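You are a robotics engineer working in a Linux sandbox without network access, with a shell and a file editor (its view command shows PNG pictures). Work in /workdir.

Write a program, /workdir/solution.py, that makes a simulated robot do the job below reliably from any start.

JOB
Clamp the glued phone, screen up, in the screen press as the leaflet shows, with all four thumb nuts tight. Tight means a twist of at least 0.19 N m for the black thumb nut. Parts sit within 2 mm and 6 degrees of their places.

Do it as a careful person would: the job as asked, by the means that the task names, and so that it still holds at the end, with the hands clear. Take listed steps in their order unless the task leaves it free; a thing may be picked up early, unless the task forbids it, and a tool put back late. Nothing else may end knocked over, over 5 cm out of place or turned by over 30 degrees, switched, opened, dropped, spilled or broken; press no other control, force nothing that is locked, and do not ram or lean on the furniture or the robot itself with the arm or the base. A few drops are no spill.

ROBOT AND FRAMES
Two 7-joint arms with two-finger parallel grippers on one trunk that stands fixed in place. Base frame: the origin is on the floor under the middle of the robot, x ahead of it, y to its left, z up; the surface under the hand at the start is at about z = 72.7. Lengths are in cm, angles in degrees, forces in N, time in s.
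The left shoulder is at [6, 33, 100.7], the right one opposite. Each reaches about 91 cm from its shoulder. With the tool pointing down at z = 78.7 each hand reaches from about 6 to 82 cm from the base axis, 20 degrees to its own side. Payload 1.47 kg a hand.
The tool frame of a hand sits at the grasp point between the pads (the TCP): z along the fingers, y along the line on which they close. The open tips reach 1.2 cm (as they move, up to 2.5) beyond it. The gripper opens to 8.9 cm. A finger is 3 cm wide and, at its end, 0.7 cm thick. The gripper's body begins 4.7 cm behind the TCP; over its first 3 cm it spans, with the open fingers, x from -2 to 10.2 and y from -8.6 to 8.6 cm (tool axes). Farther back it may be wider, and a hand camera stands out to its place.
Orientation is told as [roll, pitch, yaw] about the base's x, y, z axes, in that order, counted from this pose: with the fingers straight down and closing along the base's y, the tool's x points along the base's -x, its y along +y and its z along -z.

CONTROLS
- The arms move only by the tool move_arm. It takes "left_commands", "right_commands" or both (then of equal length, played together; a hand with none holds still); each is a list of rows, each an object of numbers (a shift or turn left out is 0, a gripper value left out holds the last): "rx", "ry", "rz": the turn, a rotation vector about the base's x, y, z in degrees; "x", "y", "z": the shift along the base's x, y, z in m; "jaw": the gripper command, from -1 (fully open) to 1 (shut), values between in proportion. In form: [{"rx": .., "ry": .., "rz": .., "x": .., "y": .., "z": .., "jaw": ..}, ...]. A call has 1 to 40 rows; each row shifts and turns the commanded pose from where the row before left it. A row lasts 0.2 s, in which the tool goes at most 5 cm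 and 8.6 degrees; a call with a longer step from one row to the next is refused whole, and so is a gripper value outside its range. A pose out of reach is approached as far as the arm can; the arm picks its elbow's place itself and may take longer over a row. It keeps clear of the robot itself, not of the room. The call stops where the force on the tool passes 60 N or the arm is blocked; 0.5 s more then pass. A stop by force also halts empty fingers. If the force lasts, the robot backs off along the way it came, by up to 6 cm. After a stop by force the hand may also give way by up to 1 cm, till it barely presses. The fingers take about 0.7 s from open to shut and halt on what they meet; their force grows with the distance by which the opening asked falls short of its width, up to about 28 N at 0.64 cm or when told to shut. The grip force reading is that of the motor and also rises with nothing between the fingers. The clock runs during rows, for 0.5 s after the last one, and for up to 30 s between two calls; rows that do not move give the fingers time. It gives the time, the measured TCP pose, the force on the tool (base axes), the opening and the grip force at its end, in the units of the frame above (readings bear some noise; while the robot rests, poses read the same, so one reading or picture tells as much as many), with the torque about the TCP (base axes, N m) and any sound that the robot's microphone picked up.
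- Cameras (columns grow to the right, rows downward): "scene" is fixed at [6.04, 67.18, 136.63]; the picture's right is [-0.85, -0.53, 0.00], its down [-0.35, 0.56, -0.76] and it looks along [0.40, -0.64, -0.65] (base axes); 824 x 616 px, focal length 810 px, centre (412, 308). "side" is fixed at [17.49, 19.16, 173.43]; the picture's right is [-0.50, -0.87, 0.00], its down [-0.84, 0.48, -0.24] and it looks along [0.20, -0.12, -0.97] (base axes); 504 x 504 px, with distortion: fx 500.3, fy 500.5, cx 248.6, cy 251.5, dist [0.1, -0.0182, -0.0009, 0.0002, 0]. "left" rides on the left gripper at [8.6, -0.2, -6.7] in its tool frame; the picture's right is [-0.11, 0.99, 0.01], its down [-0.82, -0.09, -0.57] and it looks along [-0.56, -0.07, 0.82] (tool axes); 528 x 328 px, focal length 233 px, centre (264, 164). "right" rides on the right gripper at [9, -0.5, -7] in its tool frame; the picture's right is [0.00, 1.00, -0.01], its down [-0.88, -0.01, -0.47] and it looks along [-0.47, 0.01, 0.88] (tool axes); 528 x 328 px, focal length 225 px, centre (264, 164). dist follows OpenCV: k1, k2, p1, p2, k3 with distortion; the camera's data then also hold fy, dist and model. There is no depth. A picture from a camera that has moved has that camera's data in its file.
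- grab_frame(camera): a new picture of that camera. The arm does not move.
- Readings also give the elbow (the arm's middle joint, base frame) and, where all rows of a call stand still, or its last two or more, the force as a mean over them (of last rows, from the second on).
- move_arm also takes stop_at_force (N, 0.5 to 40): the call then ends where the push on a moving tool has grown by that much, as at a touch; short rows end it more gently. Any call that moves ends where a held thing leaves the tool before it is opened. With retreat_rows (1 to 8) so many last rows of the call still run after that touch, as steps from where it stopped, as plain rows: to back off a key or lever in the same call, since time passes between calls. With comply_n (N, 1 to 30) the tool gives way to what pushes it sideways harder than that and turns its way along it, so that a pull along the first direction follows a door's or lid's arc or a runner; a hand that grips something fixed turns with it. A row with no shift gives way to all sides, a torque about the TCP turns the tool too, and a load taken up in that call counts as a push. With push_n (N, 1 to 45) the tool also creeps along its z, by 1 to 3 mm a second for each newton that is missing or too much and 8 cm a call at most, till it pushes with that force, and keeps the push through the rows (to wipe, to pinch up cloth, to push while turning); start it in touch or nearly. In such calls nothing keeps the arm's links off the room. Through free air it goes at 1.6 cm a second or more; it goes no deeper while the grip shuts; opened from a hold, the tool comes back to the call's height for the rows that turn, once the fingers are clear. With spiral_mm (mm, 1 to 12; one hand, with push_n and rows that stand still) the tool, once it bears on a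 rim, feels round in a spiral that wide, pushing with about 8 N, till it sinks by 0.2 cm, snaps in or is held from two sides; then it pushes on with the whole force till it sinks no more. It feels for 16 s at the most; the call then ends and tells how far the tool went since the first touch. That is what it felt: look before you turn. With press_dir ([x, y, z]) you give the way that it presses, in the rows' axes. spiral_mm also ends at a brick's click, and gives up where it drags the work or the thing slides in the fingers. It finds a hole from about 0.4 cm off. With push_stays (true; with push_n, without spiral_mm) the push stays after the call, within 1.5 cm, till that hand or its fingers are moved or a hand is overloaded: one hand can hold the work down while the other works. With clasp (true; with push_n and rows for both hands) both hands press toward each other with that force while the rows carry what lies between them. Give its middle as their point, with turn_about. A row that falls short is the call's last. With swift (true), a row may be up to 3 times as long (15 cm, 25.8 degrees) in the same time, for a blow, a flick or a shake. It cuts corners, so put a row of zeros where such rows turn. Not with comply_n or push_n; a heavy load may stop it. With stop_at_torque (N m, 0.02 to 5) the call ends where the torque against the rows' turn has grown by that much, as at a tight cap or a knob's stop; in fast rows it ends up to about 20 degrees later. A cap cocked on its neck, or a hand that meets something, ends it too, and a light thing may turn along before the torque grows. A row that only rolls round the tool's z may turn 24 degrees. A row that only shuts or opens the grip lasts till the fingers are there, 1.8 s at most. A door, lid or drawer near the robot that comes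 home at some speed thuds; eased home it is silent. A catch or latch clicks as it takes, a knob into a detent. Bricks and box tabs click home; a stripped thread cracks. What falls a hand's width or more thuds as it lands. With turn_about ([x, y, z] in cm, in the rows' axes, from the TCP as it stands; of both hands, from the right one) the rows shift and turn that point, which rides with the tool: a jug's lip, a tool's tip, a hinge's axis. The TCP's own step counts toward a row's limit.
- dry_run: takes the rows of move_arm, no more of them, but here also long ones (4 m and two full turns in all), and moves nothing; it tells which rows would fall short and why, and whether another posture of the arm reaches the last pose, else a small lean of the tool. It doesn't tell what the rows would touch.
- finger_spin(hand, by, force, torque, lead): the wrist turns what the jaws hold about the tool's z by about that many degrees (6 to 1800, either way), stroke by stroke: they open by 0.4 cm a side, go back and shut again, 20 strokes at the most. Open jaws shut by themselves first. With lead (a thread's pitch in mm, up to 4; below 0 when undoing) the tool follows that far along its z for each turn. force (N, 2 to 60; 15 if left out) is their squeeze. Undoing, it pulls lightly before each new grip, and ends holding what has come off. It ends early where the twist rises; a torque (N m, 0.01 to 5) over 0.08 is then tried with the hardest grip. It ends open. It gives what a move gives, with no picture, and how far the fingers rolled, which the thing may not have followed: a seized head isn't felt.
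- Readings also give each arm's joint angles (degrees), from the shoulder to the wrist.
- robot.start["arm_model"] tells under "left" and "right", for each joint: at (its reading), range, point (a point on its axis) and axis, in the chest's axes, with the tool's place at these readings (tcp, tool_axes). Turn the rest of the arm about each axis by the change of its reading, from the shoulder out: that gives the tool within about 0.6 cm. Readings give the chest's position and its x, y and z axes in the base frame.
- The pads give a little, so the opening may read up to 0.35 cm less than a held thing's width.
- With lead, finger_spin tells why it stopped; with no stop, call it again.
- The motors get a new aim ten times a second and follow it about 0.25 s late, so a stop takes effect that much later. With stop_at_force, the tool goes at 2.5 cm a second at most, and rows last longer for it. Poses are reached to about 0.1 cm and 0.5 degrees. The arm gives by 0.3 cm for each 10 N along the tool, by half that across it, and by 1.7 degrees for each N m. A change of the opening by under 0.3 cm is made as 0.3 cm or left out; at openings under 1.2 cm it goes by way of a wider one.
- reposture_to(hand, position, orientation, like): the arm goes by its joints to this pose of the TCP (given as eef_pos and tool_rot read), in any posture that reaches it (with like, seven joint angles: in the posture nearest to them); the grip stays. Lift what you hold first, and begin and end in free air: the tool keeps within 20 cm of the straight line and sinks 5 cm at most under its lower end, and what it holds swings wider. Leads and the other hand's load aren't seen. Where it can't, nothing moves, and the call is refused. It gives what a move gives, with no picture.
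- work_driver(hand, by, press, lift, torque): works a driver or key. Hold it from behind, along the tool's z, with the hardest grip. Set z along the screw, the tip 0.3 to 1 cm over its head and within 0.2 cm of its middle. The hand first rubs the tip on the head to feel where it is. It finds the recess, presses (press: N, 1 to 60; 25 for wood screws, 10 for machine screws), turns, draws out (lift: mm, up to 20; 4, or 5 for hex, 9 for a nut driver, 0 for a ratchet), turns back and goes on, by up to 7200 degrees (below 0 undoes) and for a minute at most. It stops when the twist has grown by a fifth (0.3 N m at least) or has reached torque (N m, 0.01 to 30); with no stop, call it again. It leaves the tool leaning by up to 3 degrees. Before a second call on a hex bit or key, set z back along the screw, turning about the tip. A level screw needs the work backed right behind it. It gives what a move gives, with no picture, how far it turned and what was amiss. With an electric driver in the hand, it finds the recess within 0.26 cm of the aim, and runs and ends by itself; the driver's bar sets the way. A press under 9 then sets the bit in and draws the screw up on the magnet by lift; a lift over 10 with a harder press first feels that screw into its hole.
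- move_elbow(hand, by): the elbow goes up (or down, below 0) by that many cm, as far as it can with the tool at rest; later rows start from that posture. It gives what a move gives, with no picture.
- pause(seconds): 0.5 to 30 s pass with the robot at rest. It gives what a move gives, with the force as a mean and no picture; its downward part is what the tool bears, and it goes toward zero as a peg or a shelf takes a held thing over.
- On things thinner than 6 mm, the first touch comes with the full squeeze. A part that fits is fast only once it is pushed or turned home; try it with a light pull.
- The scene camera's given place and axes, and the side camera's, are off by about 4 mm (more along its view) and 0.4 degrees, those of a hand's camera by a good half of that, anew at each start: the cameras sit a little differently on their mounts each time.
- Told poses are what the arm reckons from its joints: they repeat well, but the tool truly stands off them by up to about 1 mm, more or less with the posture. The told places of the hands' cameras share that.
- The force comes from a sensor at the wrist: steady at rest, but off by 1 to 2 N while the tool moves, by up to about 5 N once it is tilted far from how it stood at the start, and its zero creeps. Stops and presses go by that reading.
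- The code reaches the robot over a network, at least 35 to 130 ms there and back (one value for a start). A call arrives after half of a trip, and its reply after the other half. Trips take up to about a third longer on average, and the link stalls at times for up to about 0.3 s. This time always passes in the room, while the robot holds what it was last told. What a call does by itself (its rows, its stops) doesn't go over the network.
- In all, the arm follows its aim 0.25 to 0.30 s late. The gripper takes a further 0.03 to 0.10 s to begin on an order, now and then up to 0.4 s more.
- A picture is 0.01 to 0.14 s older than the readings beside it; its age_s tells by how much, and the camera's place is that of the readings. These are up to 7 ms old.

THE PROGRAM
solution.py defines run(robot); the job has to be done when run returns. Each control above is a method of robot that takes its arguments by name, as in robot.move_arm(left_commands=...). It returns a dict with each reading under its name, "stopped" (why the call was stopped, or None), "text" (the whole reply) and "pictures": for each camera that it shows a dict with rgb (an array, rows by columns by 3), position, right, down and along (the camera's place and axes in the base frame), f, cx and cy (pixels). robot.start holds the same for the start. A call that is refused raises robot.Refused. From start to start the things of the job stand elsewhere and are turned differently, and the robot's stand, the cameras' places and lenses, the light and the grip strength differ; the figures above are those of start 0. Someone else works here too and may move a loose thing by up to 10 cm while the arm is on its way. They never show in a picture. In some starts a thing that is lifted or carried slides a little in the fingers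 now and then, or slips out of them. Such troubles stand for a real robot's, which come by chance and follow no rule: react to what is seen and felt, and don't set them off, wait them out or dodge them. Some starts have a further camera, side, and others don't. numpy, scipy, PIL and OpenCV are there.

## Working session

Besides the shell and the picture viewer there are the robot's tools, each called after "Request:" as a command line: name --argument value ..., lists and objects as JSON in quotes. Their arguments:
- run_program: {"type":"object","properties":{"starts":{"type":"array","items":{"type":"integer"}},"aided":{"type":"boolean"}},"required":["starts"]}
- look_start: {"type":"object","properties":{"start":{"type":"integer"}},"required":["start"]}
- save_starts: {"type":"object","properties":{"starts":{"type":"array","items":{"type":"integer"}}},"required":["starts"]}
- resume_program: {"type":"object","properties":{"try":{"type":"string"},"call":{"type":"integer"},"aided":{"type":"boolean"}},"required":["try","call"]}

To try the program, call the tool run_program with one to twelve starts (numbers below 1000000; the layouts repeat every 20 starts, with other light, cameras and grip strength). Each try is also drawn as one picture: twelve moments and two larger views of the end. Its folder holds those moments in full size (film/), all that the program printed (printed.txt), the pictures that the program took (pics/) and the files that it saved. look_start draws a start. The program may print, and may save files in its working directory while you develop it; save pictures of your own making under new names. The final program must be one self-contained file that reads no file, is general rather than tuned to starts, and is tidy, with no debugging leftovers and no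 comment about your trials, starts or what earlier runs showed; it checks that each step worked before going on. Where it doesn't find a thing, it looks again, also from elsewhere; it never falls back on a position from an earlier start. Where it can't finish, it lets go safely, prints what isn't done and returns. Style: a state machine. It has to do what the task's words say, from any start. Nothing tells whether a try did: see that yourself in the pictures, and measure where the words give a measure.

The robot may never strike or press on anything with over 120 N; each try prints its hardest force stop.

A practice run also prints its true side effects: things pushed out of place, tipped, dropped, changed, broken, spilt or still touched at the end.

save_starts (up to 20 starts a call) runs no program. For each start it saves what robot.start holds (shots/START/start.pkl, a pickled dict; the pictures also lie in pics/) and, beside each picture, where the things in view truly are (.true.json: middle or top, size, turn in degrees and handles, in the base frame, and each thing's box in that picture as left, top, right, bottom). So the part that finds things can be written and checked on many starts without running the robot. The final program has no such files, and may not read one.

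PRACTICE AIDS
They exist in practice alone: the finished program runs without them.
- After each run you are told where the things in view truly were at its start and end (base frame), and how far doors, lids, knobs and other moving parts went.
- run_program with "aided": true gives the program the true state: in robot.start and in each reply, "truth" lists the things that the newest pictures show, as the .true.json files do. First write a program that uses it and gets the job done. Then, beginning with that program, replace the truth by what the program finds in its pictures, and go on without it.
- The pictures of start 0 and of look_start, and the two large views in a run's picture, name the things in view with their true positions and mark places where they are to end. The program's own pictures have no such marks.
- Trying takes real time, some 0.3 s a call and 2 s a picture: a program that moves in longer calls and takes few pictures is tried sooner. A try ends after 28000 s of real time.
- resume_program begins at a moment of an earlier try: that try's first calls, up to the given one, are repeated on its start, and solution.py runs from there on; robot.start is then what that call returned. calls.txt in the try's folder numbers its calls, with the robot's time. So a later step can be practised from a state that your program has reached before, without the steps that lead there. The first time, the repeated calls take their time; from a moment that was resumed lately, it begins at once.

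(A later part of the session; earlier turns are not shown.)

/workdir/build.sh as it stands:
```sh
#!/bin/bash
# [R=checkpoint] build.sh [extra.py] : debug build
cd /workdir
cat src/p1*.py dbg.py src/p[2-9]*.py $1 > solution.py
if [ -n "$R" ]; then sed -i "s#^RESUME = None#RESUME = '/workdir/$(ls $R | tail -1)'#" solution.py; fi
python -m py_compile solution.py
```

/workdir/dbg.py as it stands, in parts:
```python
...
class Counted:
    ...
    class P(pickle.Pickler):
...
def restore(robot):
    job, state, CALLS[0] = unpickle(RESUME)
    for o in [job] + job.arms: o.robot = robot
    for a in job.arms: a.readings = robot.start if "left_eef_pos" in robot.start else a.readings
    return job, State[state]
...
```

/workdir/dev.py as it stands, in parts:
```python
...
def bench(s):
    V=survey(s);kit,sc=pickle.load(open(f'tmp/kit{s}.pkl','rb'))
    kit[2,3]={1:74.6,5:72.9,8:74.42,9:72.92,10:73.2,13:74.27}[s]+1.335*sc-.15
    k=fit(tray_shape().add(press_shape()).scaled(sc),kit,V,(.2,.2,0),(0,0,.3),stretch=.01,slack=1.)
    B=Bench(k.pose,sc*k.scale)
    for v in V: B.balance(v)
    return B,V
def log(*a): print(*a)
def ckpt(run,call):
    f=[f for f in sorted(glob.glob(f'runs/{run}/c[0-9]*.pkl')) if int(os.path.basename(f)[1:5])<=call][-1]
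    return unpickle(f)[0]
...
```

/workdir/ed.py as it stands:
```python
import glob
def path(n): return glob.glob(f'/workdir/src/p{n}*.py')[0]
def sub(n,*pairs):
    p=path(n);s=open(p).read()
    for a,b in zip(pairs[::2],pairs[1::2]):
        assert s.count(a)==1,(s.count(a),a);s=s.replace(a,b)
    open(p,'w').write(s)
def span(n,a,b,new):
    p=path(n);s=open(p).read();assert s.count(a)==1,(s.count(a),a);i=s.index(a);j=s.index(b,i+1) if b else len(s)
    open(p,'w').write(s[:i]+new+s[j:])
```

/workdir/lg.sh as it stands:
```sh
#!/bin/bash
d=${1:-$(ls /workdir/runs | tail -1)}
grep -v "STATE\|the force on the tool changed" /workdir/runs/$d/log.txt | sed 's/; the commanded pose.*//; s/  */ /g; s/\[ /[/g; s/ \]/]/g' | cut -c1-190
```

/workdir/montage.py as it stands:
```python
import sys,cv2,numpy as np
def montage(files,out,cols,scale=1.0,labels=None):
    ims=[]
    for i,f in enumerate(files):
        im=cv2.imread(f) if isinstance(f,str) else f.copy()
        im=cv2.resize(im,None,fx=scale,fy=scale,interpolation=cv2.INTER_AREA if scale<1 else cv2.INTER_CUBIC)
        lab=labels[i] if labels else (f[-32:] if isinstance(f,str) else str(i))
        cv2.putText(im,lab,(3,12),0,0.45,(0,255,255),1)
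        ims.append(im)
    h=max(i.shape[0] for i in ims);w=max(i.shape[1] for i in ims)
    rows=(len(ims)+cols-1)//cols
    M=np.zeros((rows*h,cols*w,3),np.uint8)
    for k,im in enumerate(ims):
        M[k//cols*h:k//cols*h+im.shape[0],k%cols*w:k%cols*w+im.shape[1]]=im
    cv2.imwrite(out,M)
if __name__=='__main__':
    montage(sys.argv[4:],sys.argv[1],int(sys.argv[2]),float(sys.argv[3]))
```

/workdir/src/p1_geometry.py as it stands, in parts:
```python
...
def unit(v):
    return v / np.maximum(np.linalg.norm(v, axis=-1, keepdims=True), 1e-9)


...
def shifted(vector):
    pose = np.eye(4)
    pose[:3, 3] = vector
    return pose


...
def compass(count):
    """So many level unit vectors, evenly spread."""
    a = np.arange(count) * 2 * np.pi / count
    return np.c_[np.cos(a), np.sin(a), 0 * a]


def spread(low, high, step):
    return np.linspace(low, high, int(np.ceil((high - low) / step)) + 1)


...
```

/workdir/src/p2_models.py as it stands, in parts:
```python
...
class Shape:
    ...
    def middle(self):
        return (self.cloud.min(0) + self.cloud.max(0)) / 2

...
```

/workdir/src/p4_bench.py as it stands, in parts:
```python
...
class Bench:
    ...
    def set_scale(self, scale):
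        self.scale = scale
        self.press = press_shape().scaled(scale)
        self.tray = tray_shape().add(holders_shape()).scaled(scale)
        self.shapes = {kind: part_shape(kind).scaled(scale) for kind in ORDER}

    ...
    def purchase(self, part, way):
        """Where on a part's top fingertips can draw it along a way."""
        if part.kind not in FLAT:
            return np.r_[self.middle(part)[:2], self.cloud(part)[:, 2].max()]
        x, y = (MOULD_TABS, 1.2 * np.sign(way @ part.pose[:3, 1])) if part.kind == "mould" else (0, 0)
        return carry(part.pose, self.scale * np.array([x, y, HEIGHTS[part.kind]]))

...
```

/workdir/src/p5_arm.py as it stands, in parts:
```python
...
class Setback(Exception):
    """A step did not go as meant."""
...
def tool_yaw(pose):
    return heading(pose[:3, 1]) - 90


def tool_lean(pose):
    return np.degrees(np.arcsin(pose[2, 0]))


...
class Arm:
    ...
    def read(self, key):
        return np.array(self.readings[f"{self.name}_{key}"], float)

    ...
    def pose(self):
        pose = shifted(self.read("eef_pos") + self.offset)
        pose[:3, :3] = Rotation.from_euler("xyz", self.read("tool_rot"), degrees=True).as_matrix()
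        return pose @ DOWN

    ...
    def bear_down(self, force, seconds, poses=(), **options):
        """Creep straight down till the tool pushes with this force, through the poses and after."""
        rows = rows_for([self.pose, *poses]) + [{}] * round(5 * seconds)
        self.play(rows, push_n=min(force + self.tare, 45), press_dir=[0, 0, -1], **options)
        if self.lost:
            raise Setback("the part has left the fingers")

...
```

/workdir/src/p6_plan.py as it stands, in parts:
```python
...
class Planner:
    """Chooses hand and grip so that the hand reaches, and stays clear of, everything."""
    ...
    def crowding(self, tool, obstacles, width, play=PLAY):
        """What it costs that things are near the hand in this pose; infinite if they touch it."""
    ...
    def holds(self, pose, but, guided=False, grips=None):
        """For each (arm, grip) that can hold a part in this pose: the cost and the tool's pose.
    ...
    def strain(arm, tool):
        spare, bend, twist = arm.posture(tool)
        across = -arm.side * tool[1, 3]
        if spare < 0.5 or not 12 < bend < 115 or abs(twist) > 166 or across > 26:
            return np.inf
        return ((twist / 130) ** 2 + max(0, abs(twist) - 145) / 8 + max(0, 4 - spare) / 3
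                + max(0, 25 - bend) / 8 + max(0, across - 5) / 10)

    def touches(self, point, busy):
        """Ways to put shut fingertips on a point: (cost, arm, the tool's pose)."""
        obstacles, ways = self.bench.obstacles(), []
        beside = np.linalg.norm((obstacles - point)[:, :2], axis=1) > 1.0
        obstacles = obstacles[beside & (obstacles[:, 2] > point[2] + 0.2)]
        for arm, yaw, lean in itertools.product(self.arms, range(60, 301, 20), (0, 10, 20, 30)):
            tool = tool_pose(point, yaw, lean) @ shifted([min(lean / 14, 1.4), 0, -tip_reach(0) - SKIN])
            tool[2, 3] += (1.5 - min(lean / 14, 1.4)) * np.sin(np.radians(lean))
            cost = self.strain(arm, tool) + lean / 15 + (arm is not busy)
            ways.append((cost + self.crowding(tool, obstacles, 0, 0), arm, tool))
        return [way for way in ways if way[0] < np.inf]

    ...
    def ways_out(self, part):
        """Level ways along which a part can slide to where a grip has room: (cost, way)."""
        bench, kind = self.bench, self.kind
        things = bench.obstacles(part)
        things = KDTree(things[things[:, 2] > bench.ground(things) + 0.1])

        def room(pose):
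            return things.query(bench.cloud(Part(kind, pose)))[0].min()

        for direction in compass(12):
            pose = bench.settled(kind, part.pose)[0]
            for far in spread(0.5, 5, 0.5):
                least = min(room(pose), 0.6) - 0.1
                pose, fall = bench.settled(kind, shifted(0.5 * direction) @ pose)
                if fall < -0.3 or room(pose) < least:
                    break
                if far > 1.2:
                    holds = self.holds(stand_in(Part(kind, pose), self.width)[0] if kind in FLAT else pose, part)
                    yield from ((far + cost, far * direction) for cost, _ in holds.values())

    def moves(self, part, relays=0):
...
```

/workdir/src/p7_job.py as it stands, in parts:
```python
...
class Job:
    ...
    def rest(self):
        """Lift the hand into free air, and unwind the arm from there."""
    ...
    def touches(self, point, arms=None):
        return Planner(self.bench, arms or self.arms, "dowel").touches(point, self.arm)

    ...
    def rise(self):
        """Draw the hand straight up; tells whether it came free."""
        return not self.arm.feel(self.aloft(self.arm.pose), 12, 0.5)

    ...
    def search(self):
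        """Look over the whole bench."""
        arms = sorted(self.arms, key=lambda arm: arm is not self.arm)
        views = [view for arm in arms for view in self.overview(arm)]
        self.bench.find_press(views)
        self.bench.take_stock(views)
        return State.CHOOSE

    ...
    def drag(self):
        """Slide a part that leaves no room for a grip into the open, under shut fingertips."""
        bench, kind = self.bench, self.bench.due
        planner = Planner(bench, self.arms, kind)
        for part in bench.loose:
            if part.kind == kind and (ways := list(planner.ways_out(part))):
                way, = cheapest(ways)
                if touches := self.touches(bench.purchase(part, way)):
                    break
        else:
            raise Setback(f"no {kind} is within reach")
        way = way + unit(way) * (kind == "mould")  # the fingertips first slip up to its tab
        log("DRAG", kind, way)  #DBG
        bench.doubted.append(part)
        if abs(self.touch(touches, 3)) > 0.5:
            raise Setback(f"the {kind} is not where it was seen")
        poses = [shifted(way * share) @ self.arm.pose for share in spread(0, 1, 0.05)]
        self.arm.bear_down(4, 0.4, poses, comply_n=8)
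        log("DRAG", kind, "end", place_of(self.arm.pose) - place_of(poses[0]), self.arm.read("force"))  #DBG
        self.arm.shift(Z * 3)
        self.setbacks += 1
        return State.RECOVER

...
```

```bash
cd /workdir && cat > e70.py <<'EOF'
from ed import *
sub(6,'''    def touches(self, point, busy):
        """Ways to put shut fingertips on a point: (cost, arm, the tool's pose)."""
        obstacles, ways = self.bench.obstacles(), []
''','''    def touches(self, point, busy, slide=0 * X):
        """Ways to put shut fingertips on a point, and slide them on: (cost, arm, the tool's pose)."""
        obstacles, ways = self.bench.obstacles(), []
        shifts = [shifted(slide * share) for share in np.linspace(0, 1, 9 if slide.any() else 1)]
''','''            cost = self.strain(arm, tool) + lean / 15 + (arm is not busy)
            ways.append((cost + self.crowding(tool, obstacles, 0, 0), arm, tool))
''','''            cost = max(self.strain(arm, pose) for pose in shifts @ tool) + lean / 15 + (arm is not busy)
            if cost < np.inf:
                ways.append((cost + max(self.crowding(pose, obstacles, 0, 0) for pose in shifts @ tool), arm, tool))
''','''            for far in spread(0.5, 5, 0.5):''','''            for far in spread(0.5, 8, 0.5):''',
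'''                if far > 1.2:
''','''                if far in (1.5, 2, 3, 4, 5, 6.5, 8):
''','''                    yield from ((far + cost, far * direction) for cost, _ in holds.values())
''','''                    if holds:  # with more grips to choose from, it may end a little off
                        yield far / 2 + 6 / len(holds) + min(cost for cost, _ in holds.values()), far * direction
''')
span(7,'''        for part in bench.loose:
            if part.kind == kind and (ways := list(planner.ways_out(part))):''','''        log("DRAG", kind, way)''','''        ways = [(*way, part) for part in bench.loose if part.kind == kind for way in planner.ways_out(part)]
        for _, way, part in sorted(ways, key=lambda way: way[0] - 20 * way[2].quality)[:12]:
            way = way + unit(way) * (kind == "mould")  # the fingertips first slip up to its tab
            if touches := planner.touches(bench.purchase(part, way), self.arm, way):
                break
        else:
            raise Setback(f"no {kind} is within reach")
''')
EOF
python e70.py && ./build.sh && cat > t105.py <<'EOF'
exec(open('dev.py').read())
def test(run,call):
    job=ckpt(run,call);B=job.bench;B.set_scale(B.scale);kind=B.due
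    t=time.time();P=Planner(B,job.arms,kind)
    ways=[(*way,part) for part in B.loose if part.kind==kind for way in P.ways_out(part)]
    print(run,call,kind,len(ways),round(time.time()-t,1))
    for c,way,part in sorted(ways,key=lambda way:way[0]-20*way[2].quality)[:5]:
        T=P.touches(B.purchase(part,way),job.arm,way+unit(way)*(kind=="mould"))
        b=min(T,key=lambda w:w[0]) if T else None
        print('  ',round(float(c),1),way,B.middle(part),len(T),b and (round(float(b[0]),1),b[1].name,round(tool_yaw(b[2])%360),round(tool_lean(b[2]))),round(time.time()-t,1))
test(sys.argv[1],int(sys.argv[2]))
EOF
for a in "073_start339 606" "073_start339 637" "073_start339 719" "066_start246 320" "047_start214 9999"; do (python t105.py $a > "tmp/o_${a// /_}.txt" 2>&1 &) ; done; sleep 45; cat tmp/o_0*.txt; nproc
```

```text
047_start214 9999 washer 23 5.7
   3.9 [-1.73  1.    0.  ] [80.39 -0.72 74.24] 2 (5.3, 'right', 220, 30) 5.7
   4.0 [-2.  0.  0.] [80.39 -0.72 74.24] 2 (5.3, 'right', 220, 30) 5.8
   4.1 [-1.5  0.   0. ] [80.39 -0.72 74.24] 2 (5.3, 'right', 220, 30) 5.9
   4.6 [-1.73 -1.    0.  ] [80.39 -0.72 74.24] 2 (5.3, 'right', 220, 30) 6.0
   5.2 [-1.3  -0.75  0.  ] [80.39 -0.72 74.24] 2 (5.3, 'right', 220, 30) 6.1
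066_start246 320 mould 3 1.0
   2.2 [0. 3. 0.] [59.1  -0.43 74.64] 0 None 1.8
   4.0 [0. 2. 0.] [59.1  -0.43 74.64] 0 None 2.7
   4.1 [-4.33  2.5   0.  ] [59.1  -0.43 74.64] 0 None 3.6
073_start339 606 washer 6 2.7
   5.9 [0. 5. 0.] [ 83.23 -18.1   72.21] 0 None 3.0
   5.9 [0. 3. 0.] [ 83.23 -18.1   72.21] 0 None 3.3
   6.3 [0.  6.5 0. ] [ 83.23 -18.1   72.21] 0 None 3.6
   6.6 [0. 4. 0.] [ 83.23 -18.1   72.21] 0 None 3.8
   6.8 [0. 8. 0.] [ 83.23 -18.1   72.21] 0 None 4.0
073_start339 637 washer 8 3.3
   5.1 [-1.    1.73  0.  ] [ 83.67 -16.07  72.21] 1 (6.7, 'right', 200, 30) 3.6
   5.9 [-0.75  1.3   0.  ] [ 83.67 -16.07  72.21] 1 (6.7, 'right', 200, 30) 3.8
   6.4 [0. 4. 0.] [ 83.67 -16.07  72.21] 0 None 4.0
   6.4 [0. 5. 0.] [ 83.67 -16.07  72.21] 0 None 4.2
   6.6 [0. 3. 0.] [ 83.67 -16.07  72.21] 0 None 4.4
073_start339 719 washer 5 5.4
   5.1 [-1.3   0.75  0.  ] [ 84.53 -15.8   72.21] 0 None 5.5
   5.7 [-1.73  1.    0.  ] [ 84.53 -15.8   72.21] 0 None 5.6
   5.8 [-1.5  2.6  0. ] [ 84.53 -15.8   72.21] 0 None 5.7
   5.8 [-1.5  0.   0. ] [ 84.53 -15.8   72.21] 0 None 5.8
   7.2 [-1.    1.73  0.  ] [ 84.53 -15.8   72.21] 0 None 5.9
2
```

```bash
cd /workdir && cat > e71.py <<'EOF'
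from ed import *
sub(6,'''    def touches(self, point, busy, slide=0 * X):
        """Ways to put shut fingertips on a point, and slide them on: (cost, arm, the tool's pose)."""
        obstacles, ways = self.bench.obstacles(), []
        shifts = [shifted(slide * share) for share in np.linspace(0, 1, 9 if slide.any() else 1)]
''','''    def touches(self, point, busy):
        """Ways to put shut fingertips on a point: (cost, arm, the tool's pose)."""
        obstacles, ways = self.bench.obstacles(), []
''','''            cost = max(self.strain(arm, pose) for pose in shifts @ tool) + lean / 15 + (arm is not busy)
            if cost < np.inf:
                ways.append((cost + max(self.crowding(pose, obstacles, 0, 0) for pose in shifts @ tool), arm, tool))
        return [way for way in ways if way[0] < np.inf]
''','''            cost = self.strain(arm, tool) + lean / 15 + (arm is not busy)
            ways.append((cost + self.crowding(tool, obstacles, 0, 0), arm, tool))
        return [way for way in ways if way[0] < np.inf]

    def drags(self, part, way, busy):
        """The touches on a part from which the hand has room to draw it all along a way."""
        obstacles = self.bench.obstacles(part)
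        shifts = [shifted(way * share) for share in spread(0, 1, 0.125)]
        drags = [(cost + max(self.strain(arm, pose) + self.crowding(pose, obstacles, 0, 0) for pose in shifts @ tool),
                  arm, tool) for cost, arm, tool in self.touches(self.bench.purchase(part, way), busy)]
        return [drag for drag in drags if drag[0] < np.inf]
''','compass(12)','compass(24)')
sub(7,'planner.touches(bench.purchase(part, way), self.arm, way)','planner.drags(part, way, self.arm)','.quality)[:12]','.quality)[:20]')
EOF
python e71.py && ./build.sh && sed -i 's/P.touches(B.purchase(part,way),job.arm,way+unit(way)\*(kind=="mould"))/P.drags(part,way+unit(way)*(kind=="mould"),job.arm)/; s/\[:5\]/[:7]/' t105.py; rm tmp/o_0*; for a in "073_start339 606" "073_start339 637" "066_start246 320" "066_start246 343"; do python t105.py $a > "tmp/o_${a// /_}.txt" 2>&1 &  done; wait; cat tmp/o_0*.txt; grep -n "HAND_BOXES =" -A12 src/p2_models.py; grep -n "def finger_boxes" -A12 src/p2_models.py
```

```text
066_start246 320 mould 8 1.2
   1.8 [-0.78  2.9   0.  ] [59.1  -0.43 74.64] 52 (2.0, 'left', 100, 10) 2.0
   1.9 [0.78 2.9  0.  ] [59.1  -0.43 74.64] 49 (2.0, 'left', 100, 10) 2.7
   2.2 [0. 3. 0.] [59.1  -0.43 74.64] 51 (2.0, 'left', 100, 10) 3.4
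   2.2 [-1.04  3.86  0.  ] [59.1  -0.43 74.64] 51 (2.0, 'left', 100, 10) 4.3
   2.7 [-1.29  4.83  0.  ] [59.1  -0.43 74.64] 51 (2.0, 'left', 100, 10) 5.0
   4.0 [0. 2. 0.] [59.1  -0.43 74.64] 51 (2.0, 'left', 100, 10) 5.4
   4.1 [-4.33  2.5   0.  ] [59.1  -0.43 74.64] 54 (2.0, 'left', 100, 10) 5.8
066_start246 343 mould 8 1.1
   1.8 [0.78 2.9  0.  ] [59.09 -0.39 74.67] 51 (2.9, 'left', 100, 10) 2.0
   1.8 [0. 3. 0.] [59.09 -0.39 74.67] 53 (2.9, 'left', 100, 10) 2.9
   1.8 [-0.78  2.9   0.  ] [59.09 -0.39 74.67] 54 (2.8, 'right', 180, 0) 3.8
   2.2 [-1.04  3.86  0.  ] [59.09 -0.39 74.67] 53 (2.9, 'right', 180, 0) 4.4
   2.7 [-1.29  4.83  0.  ] [59.09 -0.39 74.67] 53 (2.9, 'left', 100, 10) 5.0
   3.8 [0. 2. 0.] [59.09 -0.39 74.67] 53 (2.9, 'right', 180, 0) 5.5
   4.0 [0.52 1.93 0.  ] [59.09 -0.39 74.67] 53 (2.9, 'left', 100, 10) 6.1
073_start339 606 washer 6 2.5
   5.9 [0. 5. 0.] [ 83.23 -18.1   72.21] 0 None 2.7
   5.9 [0. 3. 0.] [ 83.23 -18.1   72.21] 0 None 2.9
   6.3 [0.  6.5 0. ] [ 83.23 -18.1   72.21] 0 None 3.1
   6.6 [0. 4. 0.] [ 83.23 -18.1   72.21] 0 None 3.3
   6.8 [0. 8. 0.] [ 83.23 -18.1   72.21] 0 None 3.6
   10.4 [0. 2. 0.] [ 83.23 -18.1   72.21] 0 None 3.8
073_start339 637 washer 14 5.4
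   5.1 [-1.    1.73  0.  ] [ 83.67 -16.07  72.21] 1 (10.3, 'right', 200, 30) 5.5
   5.2 [-1.04  3.86  0.  ] [ 83.67 -16.07  72.21] 1 (10.4, 'right', 200, 30) 5.7
   5.4 [-0.39  1.45  0.  ] [ 83.67 -16.07  72.21] 0 None 5.9
   5.4 [-0.52  1.93  0.  ] [ 83.67 -16.07  72.21] 1 (10.4, 'right', 200, 30) 6.0
   5.6 [-0.78  2.9   0.  ] [ 83.67 -16.07  72.21] 1 (10.4, 'right', 200, 30) 6.1
   5.9 [-0.75  1.3   0.  ] [ 83.67 -16.07  72.21] 1 (10.3, 'right', 200, 30) 6.2
   6.1 [-1.29  4.83  0.  ] [ 83.67 -16.07  72.21] 0 None 6.3
261:HAND_BOXES = np.array([(8.9, 0, -6.9, 1.8, 2.2, 1.2),  # camera
262-                       (8.0, 0, -11.0, 4.3, 2.2, 3.5),  # its back and bracket
263-                       (0, 0, -7.5, 3.2, 5.8, 2.5),  # housing
264-                       (0, 0, -20.0, 4.4, 6.2, 10.0),  # wrist
265-                       (-5.4, 0, -12.6, 1.7, 2.2, 2.7)])  # box on the housing's back
266-
267-
245:def finger_boxes(width, play=0.0):
246-    """Fingers and knuckles in the tool frame (middles, half sizes), as they open by play."""
247-    gap, tip = width / 2, tip_reach(width)
248-    return np.array([(0, side * (gap + hy + play / 4), tip - back, hx, hy + play / 4, hz)
249-                     for side in (-1, 1) for back, hx, hy, hz in (
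250-                         (0.8, 1.55, 0.35, 0.8), (2.7, 1.6, 0.5, 1.1),
251-                         (4.9, 1.7, 1.4, 1.1), (7.5, 1.7, 2.3, 1.5))])
252-
253-
254-def finger_shape(width):
255-    shape = Shape()
256-    shape.solids = np.pad(finger_boxes(width), ((0, 0), (0, 2)))
257-    return shape
```

```bash
cd /workdir && for d in runs/0{47,51,55,61,64,73}_start*; do [ -f $d/log.txt ] && awk -v d=${d#runs/} '/MOVE/{k=$3; n++} /STATE/{s=$3} / grip /{g=$4} /SETBACK.*(left the|not come up)/{printf "%s pick#%d %s %s grip %s\n", d, n, k, s, g}' $d/log.txt; done; cat > e72.py <<'EOF'
from ed import *
sub(7,'self.arm.bear_down(4, 0.4, poses, comply_n=8)','self.arm.bear_down(4, 0.4, poses, comply_n=8, stop_at_force=15)')
EOF
python e72.py; cat > x_d.py <<'EOF'
def resume(robot):
    job, state = restore(robot)
    job.bench.set_scale(job.bench.scale)
    job.rise()
    for kind in ("washer", "nut"):
        pass
    B = job.bench
    type(B).due = property(lambda s: KIND[0])
    for kind in ("nut",):
        KIND[0] = kind
        B.loose = [p for p in B.loose if p.kind != "nut" or abs(p.pose[0, 3] - 60.7) < 1]
        print(job.drag(), job.arm.readings["t"])
    job.rest()
KIND = [None]
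EOF
R='runs/073_start325/c0163_PICK*' ./build.sh x_d.py
```

```text
047_start163 pick#7 sleeve INSERT grip 16.5
047_start200 pick#4 phone INSPECT grip 22.7
047_start202 pick#3 mould PICK grip 18.9
047_start202 pick#4 mould PICK grip 7.9
047_start214 pick#14 washer INSERT grip 22.3
047_start215 pick#3 mould INSERT grip 11.2
047_start218 pick#3 mould PICK grip 6.5
047_start218 pick#4 mould PICK grip 22.5
047_start218 pick#5 mould PICK grip 7.7
051_start228 pick#6 phone INSPECT grip 23.1
061_start240 pick#3 mould INSERT grip 3.3
061_start240 pick#4 mould INSPECT grip 16.5
061_start258 pick#2 dowel INSERT grip 27.2
061_start258 pick#6 phone PICK grip 28.0
073_start323 pick#3 mould INSPECT grip 9.3
073_start325 pick#7 pad INSERT grip 28.1
073_start329 pick#10 plate INSPECT grip 23.9
073_start330 pick#4 phone PICK grip 27.8
073_start333 pick#3 mould INSERT grip 2.5
073_start333 pick#9 sleeve INSERT grip 22.1
073_start334 pick#4 phone INSPECT grip 24.9
073_start339 pick#16 washer INSPECT grip 27.1
```

Request:
resume_program --try "073_start325" --call 169

```text
start 325: the program ran to its end; ended at 377 s after 9 calls; force stops 0; side effects: none; picture: runs/078_start325/film.png
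truly, at the start (base frame, cm): brass dowel middle [73.5, -16.8, 72.5], turned 77.0 degrees; brass dowel middle [49.9, -7.8, 74.2], turned 165.0 degrees; blue mould middle [65.2, -4.9, 74.1], turned 73.0 degrees; glued phone middle [65.5, 4.0, 74.1], turned 88.0 degrees; foam pad middle [67.8, 12.1, 74.0], turned -103.0 degrees; clear pressure plate middle [60.5, -41.0, 74.8], turned 143.0 degrees; red stop sleeve middle [54.6, 4.0, 73.8], turned 102.0 degrees; white washer middle [50.5, -24.5, 73.9], turned -106.0 degrees; red stop sleeve middle [47.5, 12.3, 73.1], turned -72.0 degrees; white washer middle [49.2, -30.2, 73.9], turned 74.0 degrees; red stop sleeve middle [41.2, -14.8, 73.1], turned -43.0 degrees; white washer middle [47.8, -35.9, 73.9], turned -83.0 degrees; red stop sleeve middle [50.2, 20.8, 73.1], turned 96.0 degrees; white washer middle [46.5, -41.6, 73.9], turned 69.0 degrees; black thumb nut middle [60.7, -27.7, 73.6], turned 8.0 degrees; black thumb nut middle [37.2, -47.9, 72.9], turned 73.0 degrees
truly, at the end (base frame, cm): brass dowel middle [66.9, -17.8, 74.7], turned -148.0 degrees; brass dowel middle [53.6, -14.7, 74.7], turned 136.0 degrees; blue mould middle [65.2, -4.9, 74.1], turned 73.0 degrees; glued phone middle [65.5, 4.0, 74.1], turned 88.0 degrees; foam pad middle [67.8, 12.1, 74.0], turned -103.0 degrees; clear pressure plate middle [60.5, -40.9, 74.8], turned 143.0 degrees; red stop sleeve middle [54.6, 4.0, 73.8], turned 102.0 degrees; white washer middle [50.5, -24.5, 73.9], turned -106.0 degrees; red stop sleeve middle [47.5, 12.3, 73.1], turned -72.0 degrees; white washer middle [49.2, -30.2, 73.9], turned 74.0 degrees; red stop sleeve middle [41.2, -14.8, 73.1], turned -43.0 degrees; white washer middle [47.8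, -35.9, 73.9], turned -83.0 degrees; red stop sleeve middle [50.2, 20.8, 73.1], turned 96.0 degrees; white washer middle [46.5, -41.6, 73.9], turned 69.0 degrees; black thumb nut middle [60.4, -26.4, 73.6], turned 8.0 degrees; black thumb nut middle [37.2, -47.9, 72.9], turned 73.0 degrees
State.RECOVER 371.8
```

```bash
cd /workdir && ./lg.sh
```

```text
[164] DRAG nut [-0.39 1.45 0.]
[168] touch right [0.06 0.02 -0.] -180.0 0.0
[169] DRAG nut end [-0.27 1.31 0.01] [0.5 -0.8 3.6]
[171] unwind right 0 [47.95 -26.36 101.96] [5.99 -32.29 130.49]
```

```bash
cd /workdir && ./lg.sh 073_start330 | awk -F'[][]' '$2>=160 && $2<=410' | grep -v "stock \(nut\|washer\|plate\|sleeve\|dowel\|pad\)\|unwind\|tuck" | cut -c1-135 | head -75
```

```text
[163] entry [-0.02 0.01 0.88] [0.05 -0.17 -0.] depth 1.666 [0.1 -0.3 -0.3] 320.7
[164] sunk [0.04 0.03 -0.02] [0.43 0.25 0.1] depth 1.666 [-1.7 -1.7 5.8] 323.7
[169] press [-0.03 0.01 0.] [-0.1 0.18 -0.03] 0.943 981 
[169] check mould [0.08 0.04 0.] [-0.25 0.67 -0.03] 0.912 329.4
[172] MOVE phone left 3.857 relays 0 [65.37 10.61 74.25] yaw/lean [175. 0. 3. 0.] seat 0 
[174] seen [0.01 -0.02 0.] 0.0 [1. 0.81] [-0. -0. 0.] 1.0
[176] seen [0.01 -0.01 0.] 0.0 [1. 0.87] [-0.02 0.01 0.] 0.99
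[178] down [-0.02 0.04 -0.] False
[179] grip 0.077 27.8 [0.4 1.2 2.5]
[180] stop: stopped in row 6 (left hand): the held thing left the tool
[180] SETBACK the phone did not come up 
[203] again [0.07 0.03 0.] -0.06 0.889 0
[203] stock phone [65.37 10.67 74.25] t0 q0.99
[206] MOVE phone left 3.856 relays 0 [65.37 10.67 74.25] yaw/lean [175. 0. 3. 0.] seat 0 
[208] seen [-0.03 -0.04 0.] 0.0 [1. 0.81] [-0. 0. 0.] 0.999
[210] seen [0.01 -0. 0.] 0.0 [1. 0.87] [-0.03 0.01 0.] 0.99
[212] down [-0.08 0.01 -0.02] False
[213] grip 0.077 27.4 [0.5 0.7 0.3]
[218] press [-0.1 0.08 0.] [0.19 -0.14 -0.22] 0.913 806 
[218] presence mould 0 0.925 0.05 370 0.0
[220] held [-0.05 0.01 -0.05] [-0.28 -0.08 0.12] 0.968 [-0.06 0.01 -0.05] [-0.33 -0.07 0.12] 0.966
[220] press [0.04 0. 0.] [0.12 -0.33 0.09] 0.971 530 
[223] held [0.02 0.03 0.01] [0.03 -0.03 0.13] 0.971 [0.03 0.03 -0.01] [0.03 -0.03 0.13] 0.972
[223] press [0.02 0.01 0.] [0.32 -0.22 -0.14] 0.788 863 
[225] no entry [-0.03 -0.01 0.37] [-0.23 -0.23 0.12] depth 0.286 [0.6 0.7 2.8] 452.8
[230] no entry [0.12 -0.05 0.36] [-0.23 -0.23 0.12] depth 0.286 [0.9 -0.6 2.3] 459.5
[236] no entry [0.09 0.04 0.35] [-0.12 -0.42 0.12] depth 0.286 [-0.5 0.8 2.6] 467.3
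[247] no entry [0.01 0.05 0.33] [-0.02 -0.31 0.22] depth 0.286 [-1.2 1.4 2.4] 481.6
[260] no entry [-0.06 0.03 0.27] [0.17 -0.2 0.12] depth 0.286 [-0.7 1.4 2.3] 498.2
[264] no entry [-0.04 -0.04 0.35] [-0.04 -0.11 0.02] depth 0.286 [0.6 1.2 2.5] 503.5
[274] no entry [0.08 -0.02 0.36] [0.18 -0.3 0.02] depth 0.286 [2.5 0.2 1.8] 516.2
[281] short [61.75 -9.77 77.95] [61.84 -9.77 77.84] [0. 0. -0.2] [28.1 64. 20. 51.2 -19. 67.7 -131.6]
[284] stop: stopped in row 12 (left hand): the held thing left the tool
[286] put down [0. -0.07 0.38]
[309] again [0.1 -0.07 0.] 0.195 0.848 0
[309] stock phone [65.16 9.4 74.16] t10 q0.98
[310] MOVE phone right 4.944 relays 0 [65.16 9.4 74.16] yaw/lean [356. 1. 183. 0.] seat 0 
[313] seen [-0.24 -0.03 -0.01] 11.148 [0.95 0.88] [0. 0. -0.] 0.911
[315] seen [-0.01 -0.01 0.01] 11.552 [0.97 0.89] [0. 0. 0.] 0.986
[317] down [-0.03 -0.04 0.05] False
[318] grip 0.077 22.6 [0. -0.3 0.4]
[322] press [0.1 -0.12 0.] [-0.07 0.11 0.32] 0.882 889 
[322] presence mould 0 0.445 0.188 484 0.0
[324] press [-0.04 -0.02 0.] [-0.1 0.12 0.02] 0.949 642 
[324] presence mould 0 0.564 0.301 245 0.0
[327] press [-0.02 0.04 0.] [0.02 0.17 -0.05] 0.86 904 
[327] presence mould 0 0.467 0.089 457 0.0
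[327] SETBACK the mould is gone from its place 
[331] put down [0.03 0.03 0.01]
[355] again [0.08 0.05 0.] -0.086 0.902 0
[355] stock mould [62.91 -9.63 75.53] t6 q0.88
[355] stock phone [65.04 9.44 74.16] t11 q0.77
[358] MOVE mould right 8.254 relays 1 [62.91 -9.63 75.53] yaw/lean [184. 6. 228. 0.] seat None 
[360] seen [-0.09 -0.04 0.06] 6.677 [0.91 0.87] [-0. -0. -0.] 0.825
[362] seen [-0.02 -0. -0.04] 6.386 [0.89 0.87] [0.06 0.01 0.] 0.833
[364] down [-0.03 0.11 0.06] False
[366] grip 0.037 16.8 [0.2 -0.4 0.3]
[370] held [0.05 0. -0.02] [0.72 0.08 -0.2] 0.842 [0.13 -0. -0.1] [0.87 0.09 -0.19] 0.844
[373] held [0.01 -0.03 -0.03] [0.24 0.01 0.] 0.827 [0.06 -0.03 -0.08] [0.28 0. 0.04] 0.837
[375] put down [0.01 0.04 0.05]
[378] MOVE mould right 0.123 relays 0 [67.36 -25.7 74.11] yaw/lean [228. 0. 184. 0.] seat 0 
[380] seen [0.02 -0. 0.] 0.0 [0.93 0.88] [0. 0. 0.] 0.859
[382] seen [-0.02 -0.01 0.] 0.0 [0.9 0.88] [-0. 0.01 0.] 0.784
[384] down [0.06 -0.04 -0.1] False
[386] grip -0.323 7.9 [-1.1 0.7 4.]
[390] press [0.02 -0. 0.] [-0.06 0.14 -0.02] 0.871 807 
[390] presence dowel 1 0.79 0.04 34 0.0
[390] presence dowel 0 0.962 0.053 44 0.0
[392] held [0. 0.03 0.] [0.11 -0.55 0.09] 0.892 [0.01 0.03 -0.] [0.18 -0.57 0.1] 0.893
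[392] press [-0.01 -0.01 0.] [-0.07 0.15 0.05] 0.96 453 
[395] held [0.01 -0.02 -0.] [-0.24 0.08 -0.07] 0.858 [0.04 -0.02 -0.02] [-0.28 0.09 -0.08] 0.859
[395] press [0.03 0.01 0.] [-0.16 0.11 -0.03] 0.905 808 
[401] entry [0.02 0.02 0.6] [0.08 -0.13 -0.03] depth 1.666 [0.2 -0.4 -0.3] 797.5
[402] sunk [0.07 0.01 -0.05] [-0.15 0.26 -0.03] depth 1.666 [-2.2 -0.1 4.9] 800.3
[407] press [-0.01 0. 0.] [-0.08 0.13 -0.01] 0.911 984 
```

```bash
cd /workdir && for r in 073_start332 073_start338; do echo == $r; ./lg.sh $r | grep -v "stock\|unwind\|tuck" | grep -B6 -A2 SETBACK | cut -c1-150; done; grep "again" runs/073_start338/log.txt; ./lg.sh 073_start338 | grep "press \[" | awk -F'[][]' '{split($4,a," "); if (a[1]^2+a[2]^2>0.03) print}' | head
```

```text
== 073_start332
== 073_start338
[538] sunk [0.04 -0.03 -0.01] [0.04 -0.09 -0.] depth 2.027 [0.3 -1. 1.7] 931.5
[542] press [0.01 -0.02 0.] [-0. 0.34 0.04] 0.873 1430 
[542] check washer [-0.05 0.05 0.] [0.09 0.09 -0.] 0.859 935.8
[543] MOVE nut right 0.152 relays 0 [36.73 -40.45 75.14] yaw/lean [173. 0. 203. 0.] seat 2 
[545] seen [0.03 0. 0.] 0.0 [0.98 0.62] [-0. 0. 0.] 0.842
[547] seen [0.03 -0.08 0.] 0.0 [0.54 0.32] [0.01 -0.03 -0.69] 0.011
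[547] SETBACK the nut is not where it was seen 
[572] again [0.06 0.15 0.] 0.021 0.73 0
[575] MOVE nut right 0.0 relays 0 [41.33 -37.77 75.14] yaw/lean [173. 0. 203. 0.] seat 2 
--
[813] seen [-0. -0.01 -0.] 37.599 [0.99 0.68] [0.01 0. 0.] 0.972
[815] down [0.06 -0.06 0.02] False
[816] grip 0.08 21.4 [0.5 -1.7 1.8]
[818] dry right hand would fall short: row 20, 21, 22, 23, 24, 25, 26, 27, 28, 29, 30, 31, 32, 33, 34, 35, 36, 37, 38, 39, 40 (row 20: joint 2, 7 at i
[818] no lookout 10.0
[820] short [31.88 -22.69 86.36] [41.69 -3.02 86.27] [13.16 -29.88 173.67] [142. -115.3 -61.1 140.8 -75.1 151.9 -175.5]
[820] SETBACK the hand fell short 
[824] held [0. -0.02 -0.01] [-0. -0.02 0.] 0.945 [0.02 -0.02 -0.04] [-0.01 -0.68 -0.] 0.946
[824] press [0.13 0.03 0.] [-0.13 -0.01 0.16] 0.86 557 
[67] again [0.17 0.01 0.  ] 0.034 0.838 0
[306]   stop: stopped in row 3 (left hand): it sank and bears again, or is held from two sides; the commanded pose is now the measured one
[572] again [0.06 0.15 0.  ] 0.021 0.73 0
[600]   stop: stopped in row 3 (right hand): it sank and bears again, or is held from two sides; the commanded pose is now the measured one
[755]   stop: stopped in row 3 (right hand): it sank and bears again, or is held from two sides; the commanded pose is now the measured one
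[838]   stop: stopped in row 3 (right hand): it sank and bears again, or is held from two sides; the commanded pose is now the measured one
[108] press [-0.21 0.01 0.] [-0.09 -0.33 0.3] 0.881 754 
[111] press [0.22 0.05 0.] [-0.25 0.22 0.05] 0.761 1030 
[606] press [-0.53 -0.2 0.] [0.06 0.33 -1.98] 0.845 1341 
[727] press [-0.25 0.03 0.] [0.12 -0.17 -0.39] 0.794 1163 
[739] press [0.21 0.08 0.] [-0.18 0.26 0.03] 0.878 1059 
[761] press [-0.79 -0.19 0.] [-0.16 0.16 -0.1] 0.784 1191 
```

```bash
cd /workdir && ./lg.sh 073_start338 | awk -F'[][]' '($2>=575 && $2<=607)||($2>=728&&$2<=762)||($2>=806&&$2<=846)' | grep -v "stock\|unwind\|presence" | cut -c1-150; cat runs/073_start332/printed.txt; grep -B7 -A9 "SETBACK" runs/073_start332/log.txt | sed 's/  */ /g' | cut -c1-140
```

```text
[575] MOVE nut right 0.0 relays 0 [41.33 -37.77 75.14] yaw/lean [173. 0. 203. 0.] seat 2 
[577] seen [0.03 -0.02 0.] 0.0 [1. 0.68] [0. -0. 0.] 0.97
[579] seen [0.03 -0.01 0.] 0.0 [1. 0.69] [0.02 -0.01 0.] 0.997
[581] down [-0.04 -0.06 0.02] False
[582] grip 0.08 22.5 [0.8 -1. 1.5]
[586] press [-0.02 0. 0.] [0.06 0.54 -0.08] 0.842 1660 
[588] held [0.01 -0.03 0.02] [0.02 0.19 -0.] 0.986 [0.01 -0.03 0.02] [0.06 0.74 -0.01] 0.99
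[588] press [0. 0.02 0.] [-0. 0.35 0.08] 0.848 1445 
[591] held [0.01 0.01 0.02] [0.02 0.18 0.] 0.992 [0.03 0.01 0.01] [0.07 0.73 -0.] 0.995
[591] press [0.01 -0.02 0.] [0.14 0.31 -0.06] 0.828 1417 
[598] no entry [0. 0.03 1.59] [0.11 0.26 -0.1] depth 1.656 [-1. -2.2 6.] 1058.5
[600] stop: stopped in row 3 (right hand): it sank and bears again, or is held from two sides
[600] spiral [-0.52 -0.25 0.85] [0.29 -0.42 -0.4] depth 1.656 [-0.8 0.1 2.8] 1068.8
[600] sunk [-0.52 -0.25 0.85] [0.29 -0.42 -0.4] depth 1.656 [-0.8 0.1 2.8] 1068.8
[601] tether [-0.52 -0.25 0.85] [0.27 -0.64 -0.5] depth 1.656 [-0.5 1.4 1.9] 1071.0
[606] press [-0.53 -0.2 0.] [0.06 0.33 -1.98] 0.845 1341 
[606] check nut [0.01 -0.03 0.02] [0.34 -0.23 -0.] 0.993 1076.5
[728] MOVE nut right 1.002 relays 0 [55.9 -27.46 75.14] yaw/lean [182. 0. 216. 0.] seat 0 
[730] seen [0.06 -0.01 0.] 0.0 [0.97 0.56] [-0. -0. 0.] 0.765
[732] seen [0.02 0.02 0.] 0.0 [0.98 0.61] [0. 0.01 0.] 0.897
[734] down [0.02 -0.02 -0.] False
[735] grip 0.08 23.1 [-0.1 -1.2 2.]
[739] press [0.21 0.08 0.] [-0.18 0.26 0.03] 0.878 1059 
[741] held [0. -0.02 -0.] [0.01 0.03 0.] 0.92 [0.03 -0.02 -0.03] [0.01 0.23 -0.] 0.921
[741] press [-0.01 0.04 0.] [-0.2 0.15 0.03] 0.796 1285 
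[744] held [-0.01 0.01 -0.] [-0.02 0.01 0.] 0.947 [-0.01 0.01 0.] [-0.02 0.05 -0.] 0.947
[744] press [0.02 -0.02 0.] [-0.17 0.13 -0.02] 0.817 1186 
[753] no entry [0.06 0.02 1.64] [0.14 -0.02 0.] depth 1.656 [0.3 -1.3 4.9] 1383.7
[755] stop: stopped in row 3 (right hand): it sank and bears again, or is held from two sides
[755] spiral [-0.52 -0.18 0.83] [0.19 -0.61 0.] depth 1.656 [0.7 -1.5 2.5] 1393.6
[755] sunk [-0.52 -0.18 0.83] [0.19 -0.61 0.] depth 1.656 [0.7 -1.5 2.5] 1393.6
[756] tether [-0.52 -0.18 0.83] [0.24 -0.69 0.] depth 1.656 [0.6 -1.4 1.8] 1395.0
[761] press [-0.79 -0.19 0.] [-0.16 0.16 -0.1] 0.784 1191 
[761] check nut [0.03 -0.04 -0.01] [0.32 -0.1 0.] 0.981 1400.6
[806] dry right hand would fall short: row 8, 9, 10, 11, 12, 13, 14, 15, 16, 17, 18, 19, 20, 21, 22, 23, 24, 25, 26, 27, 28, 29, 30, 31, 32, 33, 34, 3
[807] dry right hand would fall short: row 9, 10, 11, 12, 13, 14, 15, 16, 17, 18, 19, 20, 21, 22, 23, 24, 25, 26, 27, 28, 29, 30, 31, 32, 33, 34, 35, 
[808] MOVE nut right 9.177 relays 0 [25.74 -37.69 74.74] yaw/lean [339. 5. 275. 45.] seat 3 
[810] tuck right 21 21 0.01
[811] seen [-0.23 0.2 -0.03] 38.794 [0.99 0.65] [-0. -0. -0.] 0.921
[813] seen [-0. -0.01 -0.] 37.599 [0.99 0.68] [0.01 0. 0.] 0.972
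[815] down [0.06 -0.06 0.02] False
[816] grip 0.08 21.4 [0.5 -1.7 1.8]
[818] dry right hand would fall short: row 20, 21, 22, 23, 24, 25, 26, 27, 28, 29, 30, 31, 32, 33, 34, 35, 36, 37, 38, 39, 40 (row 20: joint 2, 7 at i
[818] no lookout 10.0
[820] short [31.88 -22.69 86.36] [41.69 -3.02 86.27] [13.16 -29.88 173.67] [142. -115.3 -61.1 140.8 -75.1 151.9 -175.5]
[820] SETBACK the hand fell short 
[823] tuck right 94 51 0.062
[824] held [0. -0.02 -0.01] [-0. -0.02 0.] 0.945 [0.02 -0.02 -0.04] [-0.01 -0.68 -0.] 0.946
[824] press [0.13 0.03 0.] [-0.13 -0.01 0.16] 0.86 557 
[827] held [-0.02 -0.01 -0.02] [-0.01 -0.03 -0.] 0.952 [-0.02 -0.01 -0.03] [-0.01 -0.63 -0.02] 0.952
[827] press [0. 0.01 0.] [-0.3 -0.07 -0.25] 0.916 561 
[836] no entry [-0.03 0.08 1.75] [0.37 0.32 0.01] depth 1.656 [-0.4 -2.2 4.3] 1559.6
[838] stop: stopped in row 3 (right hand): it sank and bears again, or is held from two sides
[838] spiral [-0.07 0.02 1.01] [0.66 0.41 0.19] depth 1.656 [-0.1 -1.3 1.6] 1562.3
[838] sunk [-0.07 0.02 1.01] [0.66 0.41 0.19] depth 1.656 [-0.1 -1.3 1.6] 1562.3
[842] tuck right 52 11 0.071
[843] press [-0.01 0.01 0.] [-0.29 -0.23 -0.] 0.805 702 
[843] check nut [-0.02 -0.03 0.15] [0.43 -0.46 -0.] 1.0 1568.7
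[844] dry right hand would fall short: row 40 (row 40: joint 1, 7 at its end (1 is at the shoulder); short by 0.1 cm and 3.0 degrees; another posture 
insert: stopped in row 3 (left hand): the force on the tool changed by as much as was asked; the commanded p
The phone is clamped.
[230] no entry [-0.03 -0.06 0.28] [ 0.51 -0.4 -0.1 ] depth 0.277 [-0.7 0.8 2. ] 412.6
[234] no entry [-0.03 -0.06 0.27] [ 0.43 -0.52 -0. ] depth 0.277 [-1.3 1.2 2.5] 417.6
[245] no entry [ 0.05 -0.13 0.33] [ 0.14 -0.07 -0.1 ] depth 0.277 [-0.1 0.6 2.1] 431.0
[252] no entry [ 0.16 -0.05 0.29] [ 0.18 -0.26 -0.1 ] depth 0.277 [-1.3 1.1 2.7] 439.7
[261] no entry [0.12 0.07 0.25] [ 0.26 -0.65 -0.1 ] depth 0.277 [ 0. -0.3 2.6] 450.8
[266] stop: stopped in row 3 (left hand): the force on the tool changed by as much as was asked; the commanded pose now lies on the row's li
[266] short [60.11 -5.57 78.47] [59.99 -5.72 78.15] [-0.04 0.2 -0.2 ] [ 24.2 51.4 17.2 73.1 -16.1 57.2 -124.9]
[266] SETBACK stopped in row 3 (left hand): the force on the tool changed by as much as was asked; the commanded pose now lies on the row's 
[266] STATE RECOVER 455.8 09:08:02
[269] unwind left 0 [ 48.04 8.1 101.98] [ 11.4 29.78 129.8 ]
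[270] STATE SEARCH 468.7 09:08:17
[278] tuck left 25 8 0.054
[280] unwind left 0 [ 47.98 7.97 102.02] [ 11.68 30.02 129.81]
[289] again [ 0.23 -0.11 0. ] -0.092 0.897 0
[289] stock phone [60.36 -5.9 75.5 ] t0 q0.81 [57.8 -6.44 75.5 ] t0 q0.62
[289] stock pad [55.4 22.67 74.42] t0 q0.91
[289] stock nut [ 65.07 -42.11 73.38] t0 q1.00 [ 54.41 -38.17 74.1 ] t0 q0.99 [46.03 -7.52 74.1 ] t0 q0.98 [ 46. -26.83 73.38] t0 q0.91
```

```bash
cd /workdir && cat > t106.py <<'EOF'
import glob,re,sys
kind=sys.argv[1]
for d in sorted(sum((glob.glob(f'runs/{n}_start*') for n in ('047','051','061','073')),[])):
    try: L=open(d+'/log.txt').read().split('\n')
    except: continue
    cur=None; mould=''; ms=''
    for l in L:
        l=re.sub(r' +',' ',l).replace('[ ','[').replace(' ]',']')
        if 'check mould' in l: mould=re.findall(r'\[[^\]]*\]',l)[1]+re.findall(r'\[[^\]]*\]',l)[2].split()[-1]
        if ' MOVE ' in l:
            if cur and (cur['n'] or cur['e']): print(d[5:8]+d[-4:],*cur['h'],'n',cur['n'],cur['e'],'| mould',cur['m'],cur['c'])
            w=l.split(); cur=None
            if w[2]==kind:
                y=re.search(r'yaw/lean \[(.*?)\]',l).group(1).split()
                cur=dict(h=(w[3][0],y[2],y[3]),n=0,e='',m=mould,c='')
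        elif cur:
            if 'no entry' in l: cur['n']+=1
            elif ' sunk' in l: cur['e']=re.findall(r'\[[^\]]*\]',l)[1]
            elif 'check '+kind in l: cur['c']='| chk '+re.findall(r'\[[^\]]*\]',l)[1]
EOF
python t106.py phone
```

```text
047t163 l 14. 0. n 13 [-0.36 -0.09 -0.04] | mould [-0.01 0.07 0.]-0.37] | chk [-0. -0.08 0.]
047t167 l 182. 0. n 13 [-0.16 -0.19 0.09] | mould [-0.03 0. 0.]-0.02] | chk [-0.19 -0.12 0.]
047t200 r 180. 0. n 5 [0.04 -0.1 0.06] | mould [-0.04 -0.1 0.]-0.14] | chk [-0.08 0.1 0.]
047t202 l 359. 0. n 13 [-0.03 0.28 0.03] | mould [0.03 -0.06 0.]0.02] | chk [0.17 0.16 0.]
047t206 l 358. 0. n 3 [0. 0.08 0.05] | mould [0.02 0.09 0.]0.07] | chk [0.18 0. 0.]
047t211 r 173. 0. n 13 [-0.47 0.09 0.13] | mould [0.01 0.01 0.]0.09] | chk [-0.09 -0.1 0.]
047t212 l 11. 0. n 10 [-0.14 -0.03 0.06] | mould [-0.01 0.06 0.]0.07] | chk [0.13 -0.01 0.]
047t214 l 166. 0. n 0 [0.04 -0.07 0.06] | mould [0.06 -0.09 0.]-0.01] | chk [0.01 -0.04 0.]
047t215 l 173. 0. n 13 [-0.11 0.37 0.09] | mould [0.03 0.07 0.]0.01] | chk [-0.15 0.18 0.]
047t217 l 174. 0. n 1 [0.06 -0.01 0.07] | mould [-0.03 -0.08 0.]0.03] | chk [0.04 0.05 0.]
047t218 l 173. 0. n 3 [0.03 -0.04 0.09] | mould [0.03 0.04 0.]0.05] | chk [-0.05 0.05 0.]
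047t219 r 188. 10. n 13 [0.21 -0.07 0.1] | mould [-0.06 -0.03 0.]0.04] | chk [-0.04 0.04 0.]
051t221 l 175. 20. n 13 [-0.53 -0.39 0.09] | mould [0.03 -0.04 0.]-0.13] | chk [-0.17 -0.14 0.]
051t223 l 14. 0. n 13 [0.09 0.34 -0.02] | mould [0.09 -0.04 0.]-0.08] | chk [0.07 0.12 0.]
051t224 l 7. 0. n 13 [-0.07 -0.19 0.05] | mould [0.06 -0.08 0.]-0.03] | chk [0.2 -0.14 0.]
051t225 r 167. 0. n 0 [0.05 -0.04 0.08] | mould [-0.04 0.08 0.]0.13] | chk [-0.06 -0.04 0.]
051t227 l 182. 0. n 0 [-0.01 -0.06 0.03] | mould [0.04 -0.09 0.]-0.11] | chk [-0.11 -0.1 0.]
051t228 r 175. 0. n 0 [-0.01 -0.08 0.08] | mould [-0.03 0.09 0.]-0.09] | chk [-0.11 -0.03 0.]
051t229 l 10. 0. n 13 [-0.12 -0.18 0.01] | mould [-0.03 -0.05 0.]0.05] | chk [0.18 -0.07 0.]
051t230 l 3. 0. n 13 [-0.39 0.27 0.13] | mould [0.05 0.08 0.]0.09] | chk [-0.12 0.14 0.]
051t233 l 172. 0. n 2 [0.12 0.04 0.06] | mould [-0.06 0.05 0.]0.09] | chk [0.01 -0.11 0.]
051t234 l 167. 0. n 0 [0.07 0.04 0.06] | mould [-0.05 0. 0.]-0.51] | chk [-0.06 0.09 0.]
051t236 l 359. 0. n 13 [-0.19 -0.03 0.08] | mould [0.11 -0.03 0.]-0.34] | chk [0.07 -0.01 0.]
051t239 r 188. 10. n 0 [-0.02 -0. 0.08] | mould [0. -0.02 0.]-0.25] | chk [-0.02 -0. 0.]
061t246 l 358. 0. n 13 [-0.13 0.11 0.12] | mould [0.09 0.06 0.]0.15] | chk [0.11 -0.01 0.]
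061t258 l 173. 0. n 8 [0.06 0.06 0.06] | mould [0.04 0.09 0.]-0.01] | chk [-0.05 -0.02 0.]
073t323 l 14. 0. n 13 [0.01 -0.07 0.1] | mould [-0.07 0.1 0.]-0.01] | chk [0.02 -0.2 0.]
073t325 r 170. 0. n 0 [-0.04 -0.03 0.06] | mould [-0.05 0.11 0.]0.01] | chk [-0.16 -0.01 0.]
073t327 l 182. 0. n 0 [0.02 0.05 0.08] | mould [-0.06 0.06 0.]-0.17] | chk [0.01 0.08 0.]
073t329 l 10. 0. n 13 [-0.33 -0.34 0.06] | mould [-0.05 -0.09 0.]0.26] | chk [-0.04 -0.1 0.]
073t330 l 3. 0. n 7  | mould [0.08 0.04 0.]-0.03] 
073t330 r 183. 0. n 0 [0.04 0.04 0.06] | mould [0.02 -0.04 0.]0.07] | chk [-0.04 0.05 0.]
073t332 l 11. 0. n 9  | mould [0.08 0.02 0.]-0.17] 
073t332 r 191. 0. n 13 [0.32 -0.25 0.08] | mould [0.08 0.02 0.]-0.17] | chk [0.02 -0.11 0.]
073t333 l 172. 0. n 8 [0.12 0.12 0.07] | mould [0.14 0.06 0.]-0.14] | chk [-0. 0.04 0.]
073t334 l 166. 0. n 0 [0.04 -0. 0.06] | mould [0.01 -0.02 0.]-0.14] | chk [-0.01 0.03 0.]
073t336 l 359. 0. n 4 [-0.06 -0.01 0.05] | mould [-0.07 -0.08 0.]0.11] | chk [0.07 -0.11 0.]
073t337 l 174. 0. n 0 [0.07 -0.02 0.08] | mould [0.01 -0.07 0.]0.18] | chk [-0.06 -0.01 0.]
073t338 l 173. 0. n 3 [-0.06 0.09 0.05] | mould [0.1 0.1 0.]0.01] | chk [-0.19 0.04 0.]
073t339 r 188. 10. n 3 [-0.04 0.1 0.07] | mould [0.08 0.06 0.]0.01] | chk [-0.09 0.12 0.]
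```

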